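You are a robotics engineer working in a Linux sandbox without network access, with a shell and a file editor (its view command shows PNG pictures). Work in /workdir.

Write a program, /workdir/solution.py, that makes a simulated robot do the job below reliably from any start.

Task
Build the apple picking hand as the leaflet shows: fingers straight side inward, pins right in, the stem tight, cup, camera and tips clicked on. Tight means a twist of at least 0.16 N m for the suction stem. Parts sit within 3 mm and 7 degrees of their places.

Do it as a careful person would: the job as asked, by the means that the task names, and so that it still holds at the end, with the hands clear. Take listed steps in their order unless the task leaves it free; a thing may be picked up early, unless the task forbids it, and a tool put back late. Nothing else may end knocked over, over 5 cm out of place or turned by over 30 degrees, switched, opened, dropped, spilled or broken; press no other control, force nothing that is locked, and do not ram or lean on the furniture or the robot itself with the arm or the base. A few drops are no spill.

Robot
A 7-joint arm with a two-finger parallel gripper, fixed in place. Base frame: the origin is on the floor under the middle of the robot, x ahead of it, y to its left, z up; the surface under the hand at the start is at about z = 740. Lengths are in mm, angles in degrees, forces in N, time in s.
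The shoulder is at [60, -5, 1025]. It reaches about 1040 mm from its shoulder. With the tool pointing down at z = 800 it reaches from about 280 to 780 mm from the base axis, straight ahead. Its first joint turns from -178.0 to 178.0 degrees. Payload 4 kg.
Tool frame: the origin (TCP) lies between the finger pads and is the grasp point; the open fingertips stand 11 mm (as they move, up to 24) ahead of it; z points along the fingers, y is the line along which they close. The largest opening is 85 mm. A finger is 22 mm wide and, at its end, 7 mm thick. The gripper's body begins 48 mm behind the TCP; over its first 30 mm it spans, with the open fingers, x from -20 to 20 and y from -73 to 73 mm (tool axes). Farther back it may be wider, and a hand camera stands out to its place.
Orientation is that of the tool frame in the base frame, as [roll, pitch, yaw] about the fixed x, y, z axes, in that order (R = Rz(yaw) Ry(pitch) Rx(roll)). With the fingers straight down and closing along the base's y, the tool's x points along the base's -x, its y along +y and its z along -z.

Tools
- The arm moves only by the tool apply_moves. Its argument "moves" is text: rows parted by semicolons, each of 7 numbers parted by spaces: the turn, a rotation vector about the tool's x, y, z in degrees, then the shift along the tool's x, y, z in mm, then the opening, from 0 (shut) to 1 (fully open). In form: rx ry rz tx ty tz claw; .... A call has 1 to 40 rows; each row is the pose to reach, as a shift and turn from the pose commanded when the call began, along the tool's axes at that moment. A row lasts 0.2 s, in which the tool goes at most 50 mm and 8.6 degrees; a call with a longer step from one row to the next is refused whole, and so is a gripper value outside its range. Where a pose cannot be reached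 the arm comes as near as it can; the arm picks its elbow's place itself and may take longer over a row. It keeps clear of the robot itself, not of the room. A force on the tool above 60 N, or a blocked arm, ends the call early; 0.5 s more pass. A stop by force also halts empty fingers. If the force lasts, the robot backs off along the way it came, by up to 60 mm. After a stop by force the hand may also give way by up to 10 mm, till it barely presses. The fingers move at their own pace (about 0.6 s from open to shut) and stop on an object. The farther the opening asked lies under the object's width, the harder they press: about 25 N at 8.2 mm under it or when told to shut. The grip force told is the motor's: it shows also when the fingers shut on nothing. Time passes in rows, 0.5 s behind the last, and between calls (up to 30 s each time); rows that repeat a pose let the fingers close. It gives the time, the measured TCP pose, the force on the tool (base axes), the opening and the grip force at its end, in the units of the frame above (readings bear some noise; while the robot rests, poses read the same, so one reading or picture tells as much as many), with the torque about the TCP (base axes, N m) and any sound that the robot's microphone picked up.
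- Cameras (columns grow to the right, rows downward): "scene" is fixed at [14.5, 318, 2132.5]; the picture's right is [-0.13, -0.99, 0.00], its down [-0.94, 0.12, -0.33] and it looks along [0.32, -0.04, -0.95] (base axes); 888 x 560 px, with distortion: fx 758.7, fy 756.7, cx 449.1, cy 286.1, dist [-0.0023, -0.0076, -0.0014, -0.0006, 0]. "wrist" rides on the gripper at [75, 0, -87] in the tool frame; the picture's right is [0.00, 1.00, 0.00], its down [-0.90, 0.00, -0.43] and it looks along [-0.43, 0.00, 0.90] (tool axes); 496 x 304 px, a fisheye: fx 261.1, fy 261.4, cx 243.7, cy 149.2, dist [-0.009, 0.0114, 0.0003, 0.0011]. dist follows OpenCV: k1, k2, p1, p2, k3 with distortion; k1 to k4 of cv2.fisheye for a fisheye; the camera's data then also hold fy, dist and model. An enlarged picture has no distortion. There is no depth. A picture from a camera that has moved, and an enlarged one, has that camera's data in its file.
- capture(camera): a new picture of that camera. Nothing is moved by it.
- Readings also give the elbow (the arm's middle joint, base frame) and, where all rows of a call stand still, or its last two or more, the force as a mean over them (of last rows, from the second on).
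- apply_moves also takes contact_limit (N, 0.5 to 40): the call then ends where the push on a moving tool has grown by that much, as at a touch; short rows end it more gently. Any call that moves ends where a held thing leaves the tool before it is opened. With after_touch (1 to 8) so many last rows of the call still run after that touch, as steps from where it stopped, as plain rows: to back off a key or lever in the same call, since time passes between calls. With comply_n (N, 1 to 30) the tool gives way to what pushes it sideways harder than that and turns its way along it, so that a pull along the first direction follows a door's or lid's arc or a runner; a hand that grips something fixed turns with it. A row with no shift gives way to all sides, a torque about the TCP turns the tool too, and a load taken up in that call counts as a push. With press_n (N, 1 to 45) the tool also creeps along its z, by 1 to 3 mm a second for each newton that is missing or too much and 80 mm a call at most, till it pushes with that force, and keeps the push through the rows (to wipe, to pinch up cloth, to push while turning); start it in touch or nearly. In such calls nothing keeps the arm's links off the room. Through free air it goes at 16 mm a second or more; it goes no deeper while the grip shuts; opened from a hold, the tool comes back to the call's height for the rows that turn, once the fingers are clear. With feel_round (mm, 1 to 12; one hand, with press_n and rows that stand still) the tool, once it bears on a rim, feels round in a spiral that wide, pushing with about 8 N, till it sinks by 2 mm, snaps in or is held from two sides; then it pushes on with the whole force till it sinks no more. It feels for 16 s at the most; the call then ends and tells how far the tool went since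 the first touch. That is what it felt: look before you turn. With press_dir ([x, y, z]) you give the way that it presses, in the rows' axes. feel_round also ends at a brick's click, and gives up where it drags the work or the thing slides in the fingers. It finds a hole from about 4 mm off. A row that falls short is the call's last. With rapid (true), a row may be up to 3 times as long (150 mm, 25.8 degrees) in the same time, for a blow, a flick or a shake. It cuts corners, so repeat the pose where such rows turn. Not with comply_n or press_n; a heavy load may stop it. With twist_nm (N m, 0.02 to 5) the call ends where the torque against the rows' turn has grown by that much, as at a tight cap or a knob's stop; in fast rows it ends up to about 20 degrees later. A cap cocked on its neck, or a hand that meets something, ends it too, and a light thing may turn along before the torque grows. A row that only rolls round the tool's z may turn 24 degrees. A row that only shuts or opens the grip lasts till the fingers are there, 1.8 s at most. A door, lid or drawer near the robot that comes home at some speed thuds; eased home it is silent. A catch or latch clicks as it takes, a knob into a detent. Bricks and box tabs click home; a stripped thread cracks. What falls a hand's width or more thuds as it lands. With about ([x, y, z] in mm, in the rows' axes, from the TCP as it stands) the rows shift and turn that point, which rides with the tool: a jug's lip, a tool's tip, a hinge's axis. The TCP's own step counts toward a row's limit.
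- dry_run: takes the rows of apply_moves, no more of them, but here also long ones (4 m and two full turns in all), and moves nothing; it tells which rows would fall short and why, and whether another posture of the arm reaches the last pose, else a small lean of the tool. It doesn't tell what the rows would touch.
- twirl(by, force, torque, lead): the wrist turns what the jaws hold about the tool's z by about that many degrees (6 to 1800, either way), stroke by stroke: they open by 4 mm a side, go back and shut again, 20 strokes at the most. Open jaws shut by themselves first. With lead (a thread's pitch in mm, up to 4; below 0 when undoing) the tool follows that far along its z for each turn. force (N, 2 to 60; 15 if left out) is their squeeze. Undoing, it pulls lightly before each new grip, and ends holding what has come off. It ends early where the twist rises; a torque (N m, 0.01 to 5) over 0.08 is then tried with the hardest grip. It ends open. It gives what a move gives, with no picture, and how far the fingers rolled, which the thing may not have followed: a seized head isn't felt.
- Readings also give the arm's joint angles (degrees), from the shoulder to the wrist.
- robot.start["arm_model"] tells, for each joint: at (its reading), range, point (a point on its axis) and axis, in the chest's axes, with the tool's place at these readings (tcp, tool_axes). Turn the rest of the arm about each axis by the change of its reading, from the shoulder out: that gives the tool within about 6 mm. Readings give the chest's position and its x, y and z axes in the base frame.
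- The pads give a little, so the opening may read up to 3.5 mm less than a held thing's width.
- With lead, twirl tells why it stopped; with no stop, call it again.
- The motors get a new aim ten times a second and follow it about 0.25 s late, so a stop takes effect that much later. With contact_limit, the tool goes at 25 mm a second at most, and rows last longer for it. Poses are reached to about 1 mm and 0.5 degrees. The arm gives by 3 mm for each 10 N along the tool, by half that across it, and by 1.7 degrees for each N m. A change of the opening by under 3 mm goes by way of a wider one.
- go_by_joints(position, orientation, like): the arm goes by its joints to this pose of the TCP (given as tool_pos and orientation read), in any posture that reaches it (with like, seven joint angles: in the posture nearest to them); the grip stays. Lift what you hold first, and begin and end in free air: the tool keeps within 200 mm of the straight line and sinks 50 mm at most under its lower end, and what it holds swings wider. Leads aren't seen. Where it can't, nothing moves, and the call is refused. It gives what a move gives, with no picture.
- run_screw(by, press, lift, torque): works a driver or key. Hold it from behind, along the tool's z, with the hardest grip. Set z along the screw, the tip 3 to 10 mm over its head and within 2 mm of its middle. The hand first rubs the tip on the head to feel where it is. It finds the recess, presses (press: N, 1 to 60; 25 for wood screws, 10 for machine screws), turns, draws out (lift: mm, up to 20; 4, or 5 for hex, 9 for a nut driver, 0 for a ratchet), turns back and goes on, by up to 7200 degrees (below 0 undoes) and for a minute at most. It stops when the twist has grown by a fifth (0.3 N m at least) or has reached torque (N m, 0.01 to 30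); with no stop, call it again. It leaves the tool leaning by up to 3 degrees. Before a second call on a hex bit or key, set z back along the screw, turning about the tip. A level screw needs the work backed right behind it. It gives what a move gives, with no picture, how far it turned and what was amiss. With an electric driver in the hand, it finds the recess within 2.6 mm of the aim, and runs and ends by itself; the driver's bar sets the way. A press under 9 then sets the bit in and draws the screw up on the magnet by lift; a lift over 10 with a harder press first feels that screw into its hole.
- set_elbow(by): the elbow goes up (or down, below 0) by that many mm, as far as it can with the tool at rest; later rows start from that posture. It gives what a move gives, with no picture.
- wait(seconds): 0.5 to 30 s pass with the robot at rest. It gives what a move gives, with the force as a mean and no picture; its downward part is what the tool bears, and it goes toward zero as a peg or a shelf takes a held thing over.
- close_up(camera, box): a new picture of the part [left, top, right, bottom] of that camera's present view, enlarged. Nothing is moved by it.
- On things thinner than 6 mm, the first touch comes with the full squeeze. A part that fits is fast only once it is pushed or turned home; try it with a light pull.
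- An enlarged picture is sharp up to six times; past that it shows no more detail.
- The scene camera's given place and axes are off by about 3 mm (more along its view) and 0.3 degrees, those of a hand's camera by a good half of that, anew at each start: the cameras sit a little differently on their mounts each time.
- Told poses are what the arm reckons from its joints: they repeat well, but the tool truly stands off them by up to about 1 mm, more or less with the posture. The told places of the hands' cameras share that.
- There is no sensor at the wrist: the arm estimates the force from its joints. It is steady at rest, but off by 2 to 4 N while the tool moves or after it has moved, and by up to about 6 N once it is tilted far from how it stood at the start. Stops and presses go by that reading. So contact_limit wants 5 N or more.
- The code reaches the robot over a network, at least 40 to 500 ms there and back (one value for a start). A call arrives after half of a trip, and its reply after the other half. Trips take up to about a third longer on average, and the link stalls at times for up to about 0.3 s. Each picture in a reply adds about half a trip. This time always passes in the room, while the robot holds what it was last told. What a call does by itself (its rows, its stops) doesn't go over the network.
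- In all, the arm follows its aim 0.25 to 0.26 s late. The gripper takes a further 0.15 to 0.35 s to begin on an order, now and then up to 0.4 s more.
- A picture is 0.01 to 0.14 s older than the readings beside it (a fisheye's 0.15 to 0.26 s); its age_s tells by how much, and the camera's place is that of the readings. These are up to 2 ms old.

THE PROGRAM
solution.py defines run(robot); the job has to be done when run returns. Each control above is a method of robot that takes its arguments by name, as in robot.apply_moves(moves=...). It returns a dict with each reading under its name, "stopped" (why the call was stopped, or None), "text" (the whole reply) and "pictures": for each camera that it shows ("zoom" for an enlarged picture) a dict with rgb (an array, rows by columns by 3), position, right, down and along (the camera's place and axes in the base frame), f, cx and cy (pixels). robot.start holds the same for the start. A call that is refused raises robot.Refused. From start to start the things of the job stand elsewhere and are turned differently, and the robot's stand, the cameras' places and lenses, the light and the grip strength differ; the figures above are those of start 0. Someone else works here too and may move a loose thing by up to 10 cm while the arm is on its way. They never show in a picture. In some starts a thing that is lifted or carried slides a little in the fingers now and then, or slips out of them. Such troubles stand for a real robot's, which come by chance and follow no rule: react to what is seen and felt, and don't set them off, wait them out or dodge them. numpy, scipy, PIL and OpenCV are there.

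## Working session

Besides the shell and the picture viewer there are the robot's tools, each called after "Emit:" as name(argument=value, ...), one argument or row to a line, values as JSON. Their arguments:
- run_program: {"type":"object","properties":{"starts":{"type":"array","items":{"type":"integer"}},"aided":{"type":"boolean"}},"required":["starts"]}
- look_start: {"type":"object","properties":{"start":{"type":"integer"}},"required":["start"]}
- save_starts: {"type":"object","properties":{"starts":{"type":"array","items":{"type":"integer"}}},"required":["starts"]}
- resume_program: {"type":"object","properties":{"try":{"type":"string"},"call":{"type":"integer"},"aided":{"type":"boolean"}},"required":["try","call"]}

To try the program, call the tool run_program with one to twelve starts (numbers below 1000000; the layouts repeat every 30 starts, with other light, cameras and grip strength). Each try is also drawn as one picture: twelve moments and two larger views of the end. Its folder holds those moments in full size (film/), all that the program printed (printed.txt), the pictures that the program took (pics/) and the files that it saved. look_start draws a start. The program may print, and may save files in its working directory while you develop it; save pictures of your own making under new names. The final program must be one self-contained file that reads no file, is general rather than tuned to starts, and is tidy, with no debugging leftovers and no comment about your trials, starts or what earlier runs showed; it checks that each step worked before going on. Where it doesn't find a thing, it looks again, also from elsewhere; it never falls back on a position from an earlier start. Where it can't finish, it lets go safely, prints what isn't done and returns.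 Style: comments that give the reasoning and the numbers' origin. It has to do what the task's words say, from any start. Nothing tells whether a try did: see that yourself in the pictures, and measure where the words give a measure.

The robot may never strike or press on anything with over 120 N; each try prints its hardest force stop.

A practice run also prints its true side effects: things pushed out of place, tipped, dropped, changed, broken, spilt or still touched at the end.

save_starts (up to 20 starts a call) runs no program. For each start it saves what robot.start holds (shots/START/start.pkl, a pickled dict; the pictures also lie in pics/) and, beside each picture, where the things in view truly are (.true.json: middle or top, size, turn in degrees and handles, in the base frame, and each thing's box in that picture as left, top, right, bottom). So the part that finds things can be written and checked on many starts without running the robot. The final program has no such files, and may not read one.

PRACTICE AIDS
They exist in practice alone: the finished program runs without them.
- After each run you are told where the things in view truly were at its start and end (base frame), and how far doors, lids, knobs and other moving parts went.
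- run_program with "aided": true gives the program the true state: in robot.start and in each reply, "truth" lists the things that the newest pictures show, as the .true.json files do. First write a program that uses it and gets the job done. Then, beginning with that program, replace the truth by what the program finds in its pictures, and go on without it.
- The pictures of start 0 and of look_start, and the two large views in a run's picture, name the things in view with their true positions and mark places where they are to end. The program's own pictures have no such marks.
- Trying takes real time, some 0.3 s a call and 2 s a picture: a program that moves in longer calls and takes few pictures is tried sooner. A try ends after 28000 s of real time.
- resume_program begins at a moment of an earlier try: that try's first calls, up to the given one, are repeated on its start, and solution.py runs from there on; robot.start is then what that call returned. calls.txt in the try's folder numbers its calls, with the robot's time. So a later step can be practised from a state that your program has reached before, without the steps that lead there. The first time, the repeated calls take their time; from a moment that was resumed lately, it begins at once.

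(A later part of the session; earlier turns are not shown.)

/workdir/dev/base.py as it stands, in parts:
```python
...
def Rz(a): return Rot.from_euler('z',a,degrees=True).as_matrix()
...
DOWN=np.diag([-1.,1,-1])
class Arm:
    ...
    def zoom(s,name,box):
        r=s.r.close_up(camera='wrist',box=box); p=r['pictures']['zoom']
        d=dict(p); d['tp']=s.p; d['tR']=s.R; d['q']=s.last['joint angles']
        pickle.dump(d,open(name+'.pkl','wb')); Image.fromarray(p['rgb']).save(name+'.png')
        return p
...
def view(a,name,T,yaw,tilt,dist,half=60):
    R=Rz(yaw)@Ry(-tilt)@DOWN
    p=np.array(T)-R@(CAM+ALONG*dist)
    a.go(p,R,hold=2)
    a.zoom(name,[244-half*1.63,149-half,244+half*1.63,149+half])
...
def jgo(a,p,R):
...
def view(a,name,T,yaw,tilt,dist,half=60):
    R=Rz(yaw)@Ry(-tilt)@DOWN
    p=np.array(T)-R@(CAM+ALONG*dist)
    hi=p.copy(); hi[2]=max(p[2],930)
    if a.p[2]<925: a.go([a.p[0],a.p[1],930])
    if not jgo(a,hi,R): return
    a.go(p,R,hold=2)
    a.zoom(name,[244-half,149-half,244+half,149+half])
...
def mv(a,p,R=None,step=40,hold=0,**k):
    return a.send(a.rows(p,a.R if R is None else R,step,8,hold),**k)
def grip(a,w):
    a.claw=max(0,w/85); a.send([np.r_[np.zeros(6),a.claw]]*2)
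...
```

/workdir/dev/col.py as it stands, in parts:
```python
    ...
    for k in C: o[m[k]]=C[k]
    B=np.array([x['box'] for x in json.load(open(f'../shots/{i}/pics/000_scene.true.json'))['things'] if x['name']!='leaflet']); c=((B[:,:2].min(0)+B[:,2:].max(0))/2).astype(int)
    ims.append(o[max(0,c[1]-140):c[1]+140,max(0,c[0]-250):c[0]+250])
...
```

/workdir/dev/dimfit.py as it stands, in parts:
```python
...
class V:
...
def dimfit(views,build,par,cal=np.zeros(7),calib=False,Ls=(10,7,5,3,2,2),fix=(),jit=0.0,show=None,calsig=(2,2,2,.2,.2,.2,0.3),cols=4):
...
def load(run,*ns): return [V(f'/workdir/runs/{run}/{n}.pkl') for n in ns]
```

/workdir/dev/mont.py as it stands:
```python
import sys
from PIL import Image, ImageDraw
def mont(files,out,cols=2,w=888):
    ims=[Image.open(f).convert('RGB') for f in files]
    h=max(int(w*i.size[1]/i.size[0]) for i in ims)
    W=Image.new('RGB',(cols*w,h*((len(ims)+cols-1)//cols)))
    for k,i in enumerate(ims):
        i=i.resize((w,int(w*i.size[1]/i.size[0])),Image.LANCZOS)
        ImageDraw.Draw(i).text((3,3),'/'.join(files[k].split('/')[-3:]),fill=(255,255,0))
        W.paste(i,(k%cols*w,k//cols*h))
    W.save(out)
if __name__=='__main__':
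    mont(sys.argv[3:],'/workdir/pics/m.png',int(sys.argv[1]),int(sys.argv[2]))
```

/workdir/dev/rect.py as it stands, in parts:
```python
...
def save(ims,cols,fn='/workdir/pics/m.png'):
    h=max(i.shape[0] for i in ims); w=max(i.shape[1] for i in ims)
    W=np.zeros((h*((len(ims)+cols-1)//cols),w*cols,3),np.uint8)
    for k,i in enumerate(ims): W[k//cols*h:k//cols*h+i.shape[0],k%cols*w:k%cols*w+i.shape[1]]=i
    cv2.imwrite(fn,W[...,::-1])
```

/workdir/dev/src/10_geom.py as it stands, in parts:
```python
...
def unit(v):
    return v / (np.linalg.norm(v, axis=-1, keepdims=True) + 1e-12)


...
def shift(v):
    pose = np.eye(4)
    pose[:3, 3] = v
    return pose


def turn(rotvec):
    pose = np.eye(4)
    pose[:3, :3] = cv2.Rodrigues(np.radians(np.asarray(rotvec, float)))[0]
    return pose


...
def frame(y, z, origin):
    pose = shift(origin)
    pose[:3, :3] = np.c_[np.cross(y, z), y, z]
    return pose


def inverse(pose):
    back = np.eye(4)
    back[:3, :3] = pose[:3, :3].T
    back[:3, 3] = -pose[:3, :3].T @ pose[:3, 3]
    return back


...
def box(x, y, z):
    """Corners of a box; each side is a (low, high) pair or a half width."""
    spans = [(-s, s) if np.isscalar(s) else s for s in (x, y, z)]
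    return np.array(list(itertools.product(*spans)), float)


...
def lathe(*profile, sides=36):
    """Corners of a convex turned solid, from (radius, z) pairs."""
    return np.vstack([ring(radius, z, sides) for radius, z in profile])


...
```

View /workdir/pics/m.png

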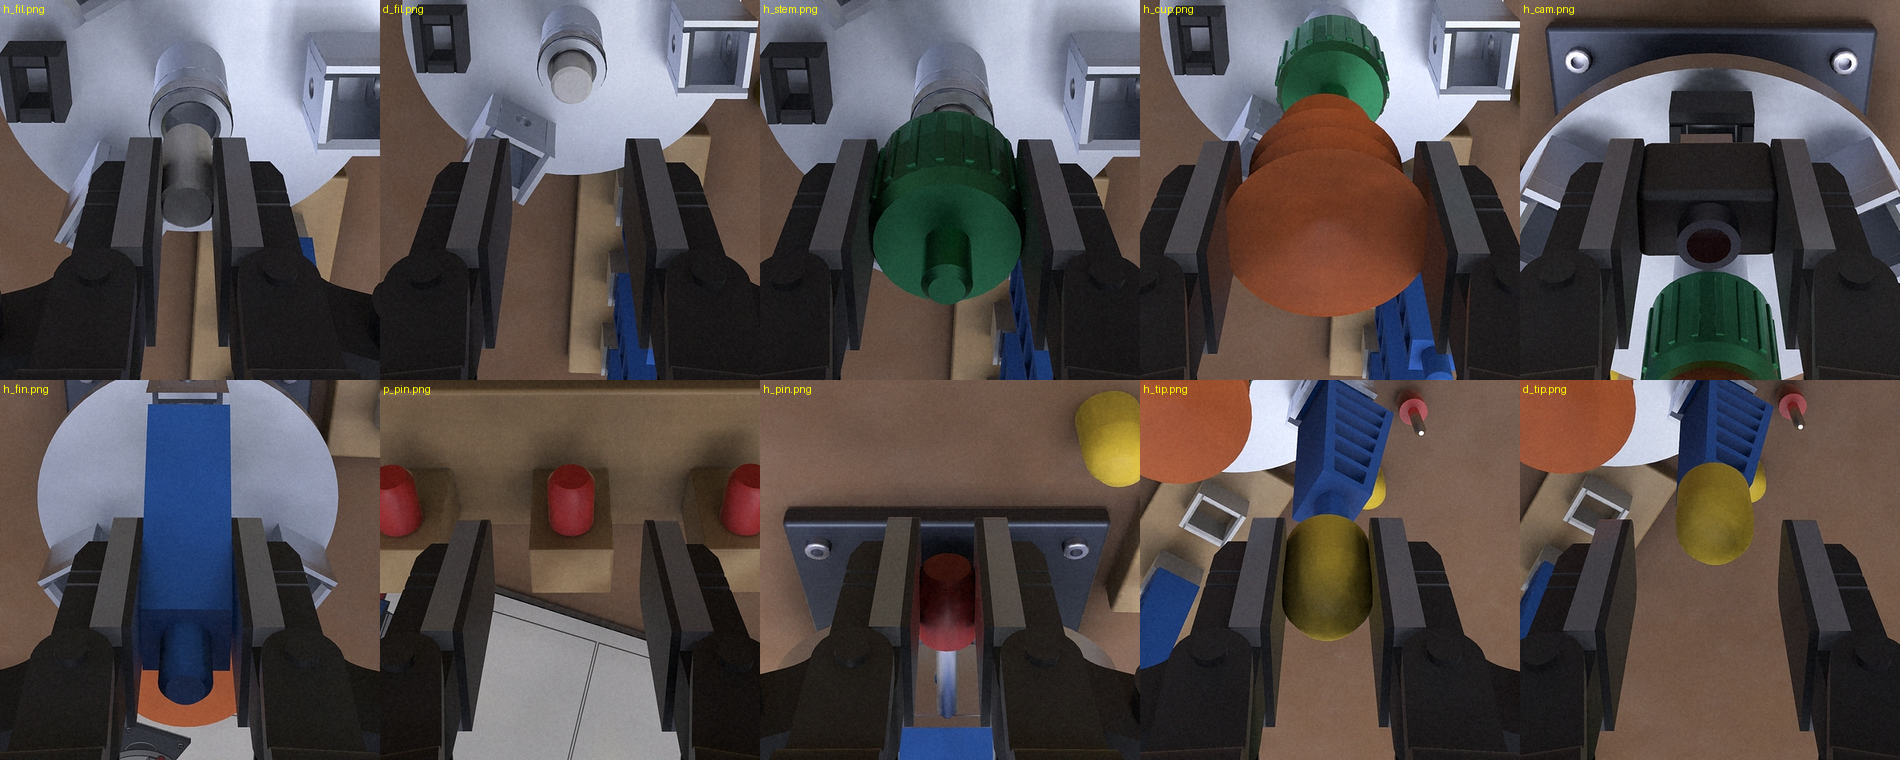

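```bash
cd /workdir/dev; sed -i "s/if x\['name'\]!='leaflet'/if x['name']!='leaflet' and 'box' in x/; s/^    print(i,np.*//" col.py; python3 col.py
```

```text
(no output)
```

View /workdir/pics/m.png

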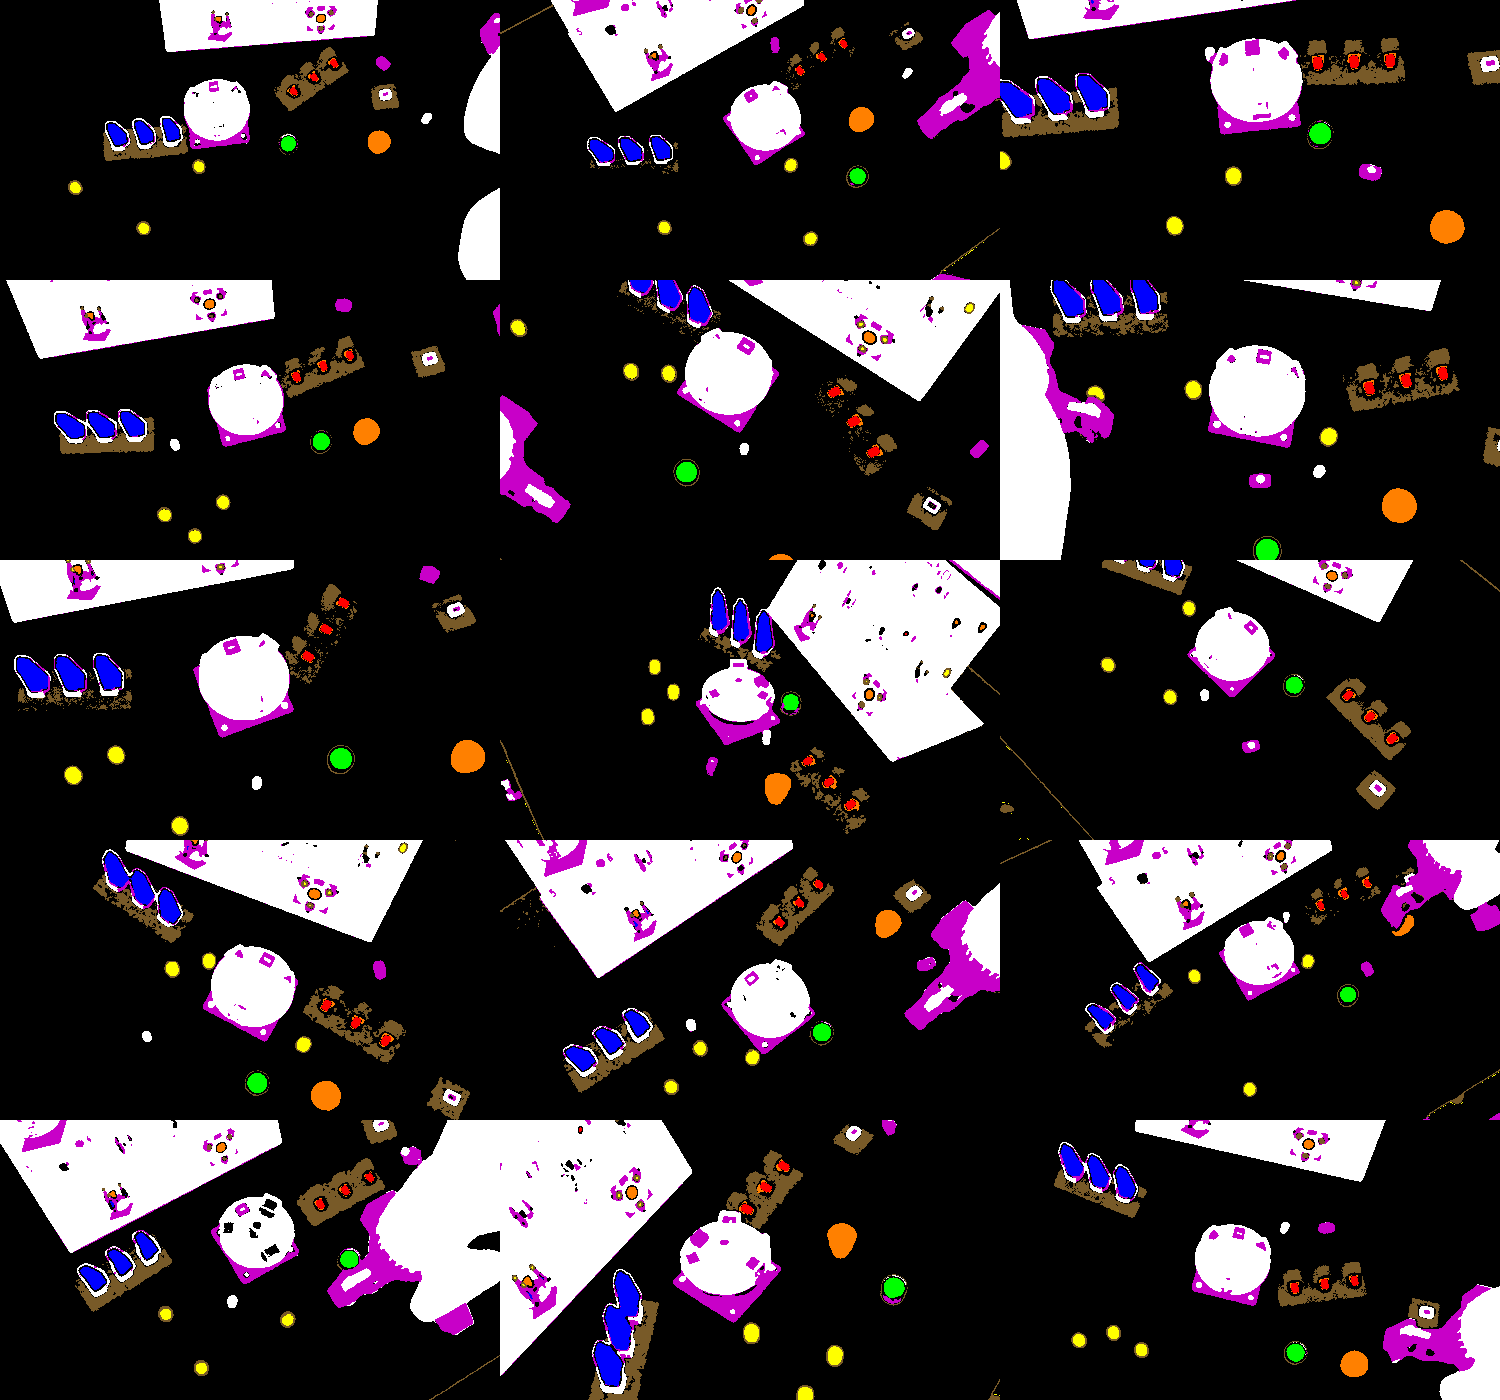

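```bash
cd /workdir/dev; cat > f2.py <<'E'
from dimfit import *
import json
R4='004_start0'; cal=pickle.load(open('cal0.pkl','rb')); out=[]
def tool(v):
    T=shift(v.c['tp']); T[:3,:3]=v.c['tR']; return T
vs=load(R4,*[f'palmA{y}' for y in (0,90,180,270)],'pinH','fing180')+load('003_start0','palm0','palm90','fing_80','pin_0')
Ms=[inverse(tool(v))@v.T for v in vs]; M=np.mean(Ms,0); print(M.round(4))
M=frame(unit(M[:3,1]*[1,0,1]),unit(M[:3,2]*[1,0,1]),M[:3,3])
for v in vs: v.T=M
def pad(s,w,tip,hx,th,rc,L):
    a=np.radians([0,30,60,90]); o=[(sx*(hx-rc+rc*np.cos(b)),tip-rc+rc*np.sin(b)) for sx in(-1,1) for b in a]+[(hx,tip-L),(-hx,tip-L)]
    return np.array([(x,s*y,z) for x,z in o for y in(w/2,w/2+th)])
def bp(x,y,w,tip,hx,th,rc,L): return shift([x,y,0]),[pad(s,w,tip,hx,th,rc,L) for s in(-1,1)],[],[box(7.5,sorted((s*(w/2+th-.2),s*(w/2+14))),(tip-50,tip-5.5)) for s in (-1,1)]
r=dimfit(vs[6:],bp,dict(x=0,y=0,w=85.2,tip=11,hx=11,th=7,rc=5,L=37.5),cal,Ls=(8,6,4,3,2,2)); out+=r[2][:1]
class VS(V):
    def __init__(s,i):
        c=pickle.load(open(f'../shots/{i}/start.pkl','rb'))['pictures']['scene']
        K=np.array([[c['f'],0,c['cx']],[0,c['fy'],c['cy']],[0,0,1]]); K2=K.copy(); K2[1,1]=c['f']
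        c['rgb']=cv2.undistort(c['rgb'],K,np.array(c['dist']),None,K2); pickle.dump(c,open('/tmp/c.pkl','wb')); V.__init__(s,'/tmp/c.pkl')
def bl(x,y,yaw,w,x0,x1,h): return shift([x,y,740])@turn(Z*yaw),[np.array([(a+t,s*w,b) for a,b in((x0,1),(x1,h)) for s in(-1,1) for t in(0,2)])],[],[]
for i,P in((0,(794,180,-3)),(11,(814,182,5))):
    out+=dimfit([VS(i)],bl,dict(x=P[0],y=P[1],yaw=P[2],w=210,x0=-96,x1=90,h=264),fix=('x','h'),Ls=(14,10,6,4,3,2))[2]
def bh(x,y,yaw,a,h,sa,sb,H): return shift([x,y,739.3])@turn(Z*yaw),[box(a,a,(0,h)),box(sa,sb,(h,H))],[],[]
out+=dimfit(load('003_start0','cup_t35','cam_t35','fil_t35'),bh,dict(x=551,y=-21,yaw=-90,a=25,h=12,sa=10,sb=8,H=24),cal,Ls=(14,10,6,4,3,2))[2][:1]
def bF(x,y,yaw,tx,ty,th,x0,x1,w0,H,x2,x3,w1,sx,rs,HH,sa,sb,sh,a,b):
    so=[box(a,b,(-12,0))]
    for o in(-50,0,50):
        so+=[s+[o,0,0] for s in(box(sa,sb,(0,sh)),box(tx,ty,(sh,th)),np.vstack([box((x0,x1),w0,(th,th))[::2],box((x2,x3),w1,(H,H))[::2]]),lathe((rs,H),(rs,HH-1.5),(rs-1.5,HH))+[sx,0,0])]
    return shift([x,y,751])@turn(Z*yaw),so,[],[]
out+=dimfit(load(R4,'fingT0','fingT45','fing180','fing270'),bF,dict(x=519.5,y=453.9,yaw=-92.3,tx=7,ty=9,th=26,x0=-7.5,x1=19.5,w0=11,H=95,x2=-7,x3=7,w1=8,sx=0,rs=4.5,HH=106,sa=10.5,sb=12.5,sh=16,a=80,b=30),cal,Ls=(4,3,2,2),jit=.3)[2][1:2]
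def held(run,n):
    v=load(run,n)[0]; v.T=M; return [v]
def bpin(x,y,z,p,r,rt,ct,hl,hr,c,c2): return shift([x,y,z])@turn(Y*p)@shift([0,0,-43]),[lathe((rt,0),(r,ct),(r,43-hl)),lathe((hr,43-hl),(hr,43-c),(hr-c2,43))],[],[]
for n,x,z,p in(('b0',0,16,-248),('b50',3,11,-247),('b-50',2,16,-267)):
    out+=dimfit(held('006_start0',n),bpin,dict(x=x,y=0,z=z,p=p,r=2.5,rt=1,ct=3,hl=17,hr=6.5,c=2,c2=1.5),cal,Ls=(20,14,10,6,4,3,2))[2]
def bc(x,y,z,r0,h0,r1,h1,h2,R,H): return shift([x,y,z]),[lathe((r0,0),(r0,h0)),lathe((r0,h0),(r1,h1),(13,h1+4)),lathe((13,h1+4),(r1,h2),(13,h2+4)),lathe((13,h2+4),(R,H))],[],[]
out+=dimfit(load('003_start0','cup_t35'),bc,dict(x=451,y=12,z=739.3,r0=12,h0=11,r1=17,h1=17,h2=24.5,R=20,H=38),cal,fix=('R',))[2]
def bs(x,y,z,r,h1,r2,h2,rs,hs,c): return shift([x,y,z]),[lathe((r,0),(r,h1),(r2,h2)),lathe((rs,h2),(rs,hs-c),(rs-c,hs))],[],[]
out+=dimfit(load('003_start0','stem_t35'),bs,dict(x=477,y=180.4,z=739.3,r=15.3,h1=21,r2=13.3,h2=24,rs=4,hs=36,c=1.5),cal,fix=('z',))[2][:1]
save([cv2.resize(i,(int(400*i.shape[1]/i.shape[0]),400),interpolation=cv2.INTER_AREA)[:,-520:][:,:400] for i in out],5)
E
python3 f2.py | sed 's/cal \[.*//'
```

```text
[[ 4.00000e-04 -9.02500e-01 -4.30700e-01  7.50593e+01]
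 [ 1.00000e+00  2.00000e-04  3.00000e-04 -3.58200e-01]
 [-2.00000e-04 -4.30700e-01  9.02500e-01 -8.67885e+01]
 [ 0.00000e+00  0.00000e+00  0.00000e+00  1.00000e+00]]
n 818 mad 0.14 {'x': 1.74, 'y': -0.63, 'w': 84.52, 'tip': 11.93, 'hx': 12.02, 'th': 4.81, 'rc': 7.71, 'L': 39.27} 
n 1099 mad 0.49 {'x': 794.0, 'y': 175.03, 'yaw': -2.33, 'w': 213.93, 'x0': -98.45, 'x1': 113.97, 'h': 264.0} 
n 1356 mad 0.07 {'x': 814.0, 'y': 176.32, 'yaw': 4.66, 'w': 212.16, 'x0': -91.55, 'x1': 59.69, 'h': 264.0} 
n 669 mad 0.5 {'x': 548.59, 'y': -20.95, 'yaw': -90.36, 'a': 24.4, 'h': 11.76, 'sa': 9.67, 'sb': 7.76, 'H': 24.45} 
n 6155 mad 0.19 {'x': 519.54, 'y': 454.38, 'yaw': -92.46, 'tx': 6.95, 'ty': 8.91, 'th': 26.29, 'x0': -6.92, 'x1': 20.12, 'w0': 11.0, 'H': 95.37, 'x2': -6.64, 'x3': 7.39, 'w1': 8.02, 'sx': 0.37, 'rs': 4.51, 'HH': 106.9, 'sa': 10.81, 'sb': 12.75, 'sh': 16.26, 'a': 79.58, 'b': 29.84} 
[[-0.35, 0.2, -0.46], [-0.19, 0.05, 0.35], [0.47, -0.15, -0.31], [0.06, -0.09, -0.23]]
n 101 mad 0.32 {'x': -0.67, 'y': -0.36, 'z': 14.99, 'p': -249.96, 'r': 2.52, 'rt': 1.0, 'ct': 1.73, 'hl': 17.16, 'hr': 6.13, 'c': 0.87, 'c2': 1.5} 
n 114 mad 0.29 {'x': 2.51, 'y': -0.65, 'z': 10.14, 'p': -250.16, 'r': 2.46, 'rt': 2.56, 'ct': 3.0, 'hl': 18.05, 'hr': 5.88, 'c': 0.46, 'c2': 1.5} 
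n 113 mad 0.35 {'x': 3.62, 'y': -0.83, 'z': 15.54, 'p': -270.26, 'r': 2.53, 'rt': 1.79, 'ct': 2.09, 'hl': 16.85, 'hr': 6.12, 'c': 2.01, 'c2': 0.58} 
n 244 mad 0.1 {'x': 451.61, 'y': 11.85, 'z': 738.34, 'r0': 12.02, 'h0': 10.89, 'r1': 17.05, 'h1': 17.02, 'h2': 25.11, 'R': 20.0, 'H': 37.99} 
n 197 mad 0.16 {'x': 476.2, 'y': 180.32, 'z': 739.3, 'r': 16.17, 'h1': 19.01, 'r2': 13.92, 'h2': 24.31, 'rs': 4.45, 'hs': 35.82, 'c': 1.35} 
```

View /workdir/pics/m.png

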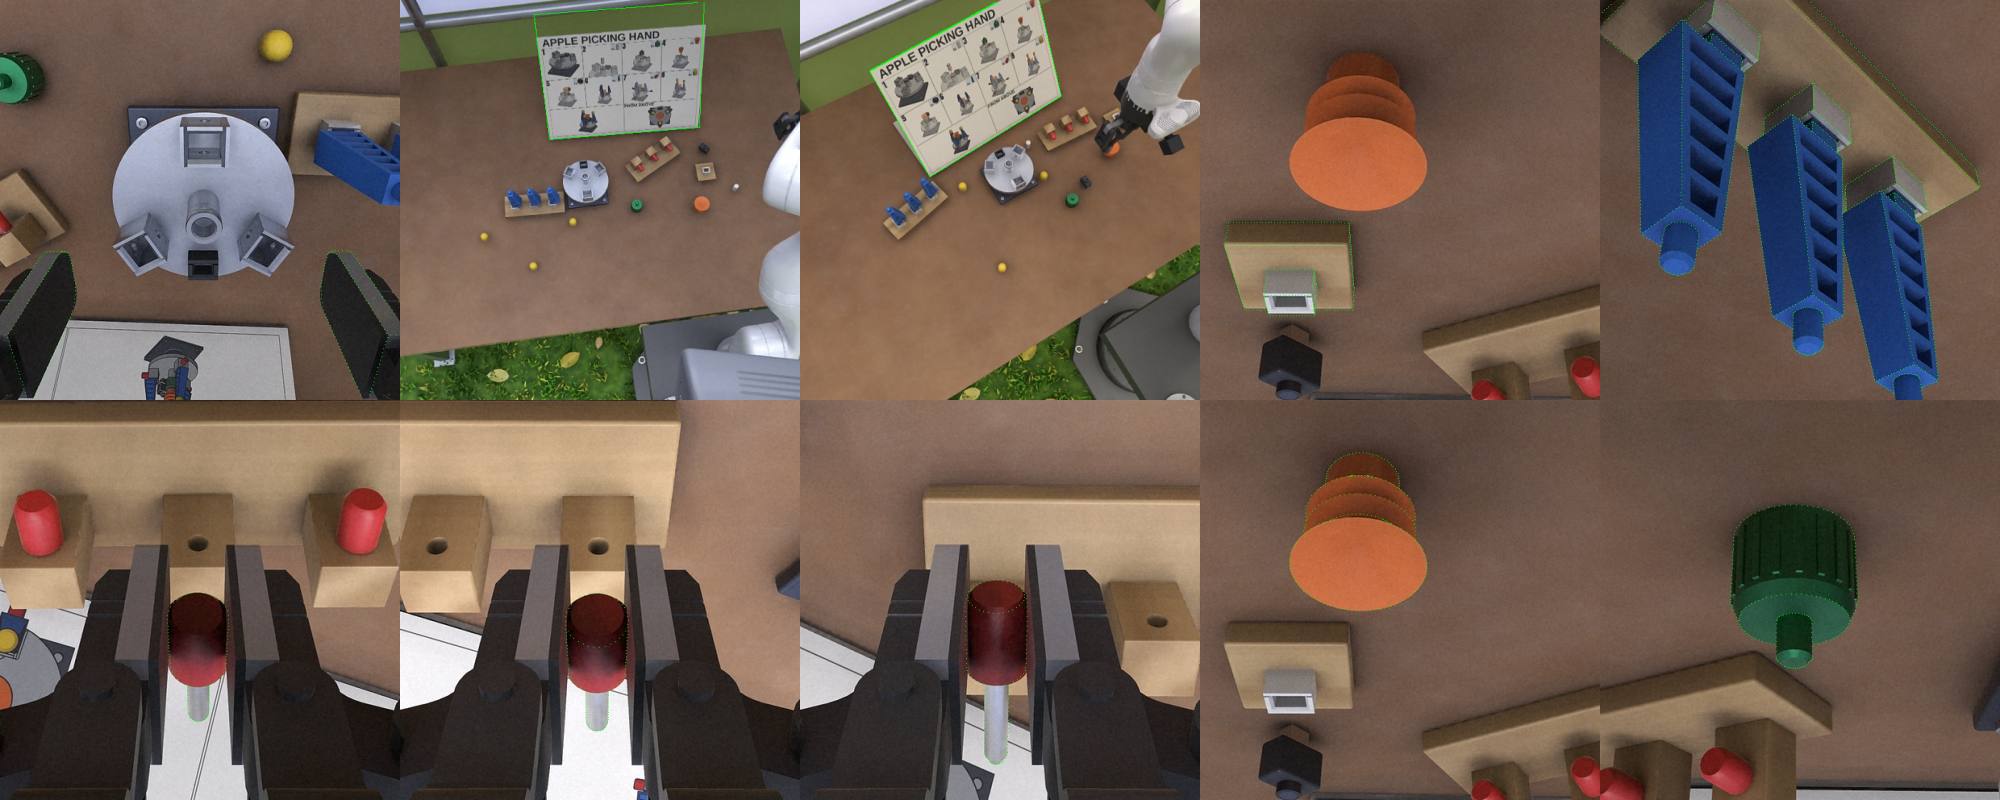

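```bash
cd /workdir; cat dev/base.py > solution.py; cat >> solution.py <<'E'
def run(robot):
    a=Arm(robot); a.claw=1
    mv(a,[a.p[0],a.p[1],930])
    for y,t in ((119,-20),(119,30),(170,10),(70,10)): view(a,f'lp{y}_{t}',[420.5,160.5,746],y,t,175,45)
    for y,t in ((70,20),(29,30),(119,0)): view(a,f'ph{y}',[609,116,765],y,t,230,95)
    jgo(a,np.array([330,330,900]),Rz(120)@DOWN)
    a.zoom('pad85',[244-135,185-100,244+135,185+100])
    for w in (60,40,20,0):
        grip(a,w); print(a.last['grip_width']); h=55+w; a.zoom(f'pad{w}',[244-h,190-h*.8,244+h,190+h*.8])
E
```

```text
(no output)
```

Emit:
resume_program(
  try="006_start0",
  call=66,
)

```text
start 0: the program ran to its end; ended at 155 s after 38 calls; force stops 0; side effects: none; picture: runs/007_start0/film.png
truly, at the start (base frame, mm): picker finger middle [519.0, 498.0, 805.0], turned -92.0 degrees; locking pin middle [586.0, 164.0, 774.0], turned -61.0 degrees; picker finger middle [517.0, 448.0, 805.0], turned -92.0 degrees; locking pin middle [610.0, 120.0, 774.0], turned -61.0 degrees; picker finger middle [515.0, 398.0, 805.0], turned -92.0 degrees; locking pin middle [634.0, 76.0, 774.0], turned -61.0 degrees; air filter middle [492.0, -91.0, 753.0], turned -81.0 degrees; finger tip middle [455.0, 357.0, 752.0], turned 74.0 degrees; finger tip middle [349.0, 472.0, 752.0], turned 50.0 degrees; finger tip middle [444.0, 593.0, 752.0], turned 154.0 degrees; suction stem middle [476.0, 182.0, 758.0], turned 55.0 degrees; suction cup middle [452.0, 13.0, 759.0], turned 34.0 degrees; camera module middle [615.0, -27.0, 757.0], turned 41.0 degrees; camera holder middle [550.0, -20.0, 752.0], turned -90.0 degrees; pin holder middle [606.0, 118.0, 762.0], turned -61.0 degrees
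truly, at the end (base frame, mm): picker finger middle [519.0, 498.0, 805.0], turned -92.0 degrees; locking pin middle [424.0, 218.0, 747.0], turned -64.0 degrees; picker finger middle [517.0, 448.0, 805.0], turned -92.0 degrees; locking pin middle [419.0, 162.0, 747.0], turned -61.0 degrees; picker finger middle [515.0, 398.0, 805.0], turned -92.0 degrees; locking pin middle [421.0, 113.0, 747.0], turned -60.0 degrees; air filter middle [492.0, -91.0, 753.0], turned -81.0 degrees; finger tip middle [455.0, 357.0, 752.0], turned 74.0 degrees; finger tip middle [349.0, 472.0, 752.0], turned 50.0 degrees; finger tip middle [444.0, 593.0, 752.0], turned 154.0 degrees; suction stem middle [476.0, 182.0, 758.0], turned 55.0 degrees; suction cup middle [452.0, 13.0, 759.0], turned 34.0 degrees; camera module middle [615.0, -27.0, 757.0], turned 41.0 degrees; finger holder middle [518.0, 454.0, 754.0], turned -92.0 degrees; pin holder middle [608.0, 117.0, 762.0], turned -62.0 degrees; camera holder middle [550.0, -20.0, 752.0], turned -90.0 degrees
None
go t112 [437.9 129.2 807.2] err [-0.27  0.44  0.22] [0.3  0.07 0.05] [-2.7, 42.1, -2.4, 104.8, -31.0, 53.4, -37.1] [-1.0, 0.6, -1.7] None
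go t113 [437.6 129.6 930. ] err [-0.2 -0.7  0.1] [-0.17 -0.1  -0.1 ] [-1.4, 29.2, -0.5, 99.0, -27.3, 70.1, -46.4] [-0.4, 0.2, -2.1] None
jgo t115 [433.1 158.3 930. ] err [ 0.15 -0.09  0.  ] [0.23 0.16 0.06] [ 19.  26.   0.  96.  -5.  67. -27.] [18.7, 26.2, -0.3, 96.0, -5.4, 66.7, -26.3] None
go t117 [433.1 158.3 815.7] err [ 0.25 -0.59 -0.25] [-0.19  0.03 -0.07] [18.8, 36.7, -0.5, 103.7, -5.9, 48.6, -25.1] [-0.3, 0.4, -0.5] None
go t119 [433.3 157.7 930. ] err [-0.4  0.3  0.9] [-0.02 -0.1  -0.  ] [19.1, 26.0, -0.1, 96.1, -5.0, 66.6, -27.0] [-0.4, 0.7, -1.3] None
jgo t124 [416.1 148.5 930. ] err [0.36 0.08 0.2 ] [-0.13 -0.06  0.18] [  16.   15.   -0.  114.  -11.   46. -119.] [16.9, 14.7, 0.9, 114.0, -11.4, 46.0, -118.2] None
go t126 [416.1 148.5 815.7] err [-0.34  0.28 -0.55] [ 0.29  0.21 -0.25] [13.9, 28.5, -2.5, 122.6, -17.9, 24.2, -110.1] [0.0, -0.5, -1.1] None
go t128 [415.8 148.8 930. ] err [-0.7  0.7  0.9] [-0.03 -0.09  0.08] [15.9, 14.6, -0.1, 114.1, -11.6, 46.0, -118.4] [-1.1, -0.2, -1.5] None
jgo t130 [587.1  55.9 930. ] err [ 0.36 -0.83  0.  ] [-0.09  0.03 -0.1 ] [ -5.  32.   0.  89. -23.  56. -92.] [-5.4, 32.0, -0.2, 88.8, -23.2, 56.1, -92.4] None
go t132 [587.1  55.9 870. ] err [-0.94  1.27  0.1 ] [ 0.03  0.09 -0.07] [-5.9, 36.7, -1.3, 93.3, -25.5, 47.6, -88.2] [-1.4, -0.7, -1.2] None
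go t133 [586.2  57.2 930. ] err [ 0.3 -0.6  0.5] [-0.13 -0.05 -0.03] [-4.8, 31.8, 0.5, 89.0, -23.6, 56.2, -92.1] [-1.1, 0.8, -1.4] None
jgo t136 [538.   76.6 930. ] err [-0.4  -0.04  0.8 ] [-0.  -0.   0.1] [   0.   17.   -0.  119.  -41.   22. -116.] [2.0, 17.4, 2.6, 119.1, -42.6, 22.4, -113.9] None
go t138 [538.   76.6 857.3] err [ 0.5  -0.04 -0.91] [0.03 0.13 0.15] [-15.6, 29.0, -20.9, 123.3, -55.4, 4.8, -96.9] [-1.2, 0.5, -0.7] None
go t139 [538.5  76.6 930. ] err [0.3 0.6 0.2] [ 0.  -0.   0.1] [1.7, 17.5, 2.1, 118.8, -42.1, 22.4, -114.3] [-0.9, 1.2, -1.4] None
jgo t143 [620.7  94.9 930. ] err [-0.41 -0.08  0.  ] [-0.13 -0.18  0.  ] [ 10.  40.   0.  69.  -0.  70. -71.] [10.3, 40.2, 1.5, 69.6, -0.8, 70.0, -69.9] None
go t144 [620.7  94.9 885.5] err [-0.21  0.12 -0.23] [-0.01  0.22  0.  ] [10.3, 43.0, 1.5, 73.0, -1.2, 64.3, -69.7] [-1.2, 0.4, -1.2] None
jgo t148 [330 330 900] err [-0.4  0.1  0. ] [-0.   0.  -0.2] [  51.   25.   -0.  103.   -0.   52. -111.] [51.1, 25.3, 0.7, 103.2, -0.3, 51.5, -110.5] None
60.0
40.0
20.0
0.0
```

```bash
cd /workdir/runs; ls; cd 007*; python3 ../../dev/mont.py 3 660 pad85.png pad40.png lp119_-20.png
```

```text
001_start0
003_start0
004_start0
005_start0
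006_start0
007_start0
```

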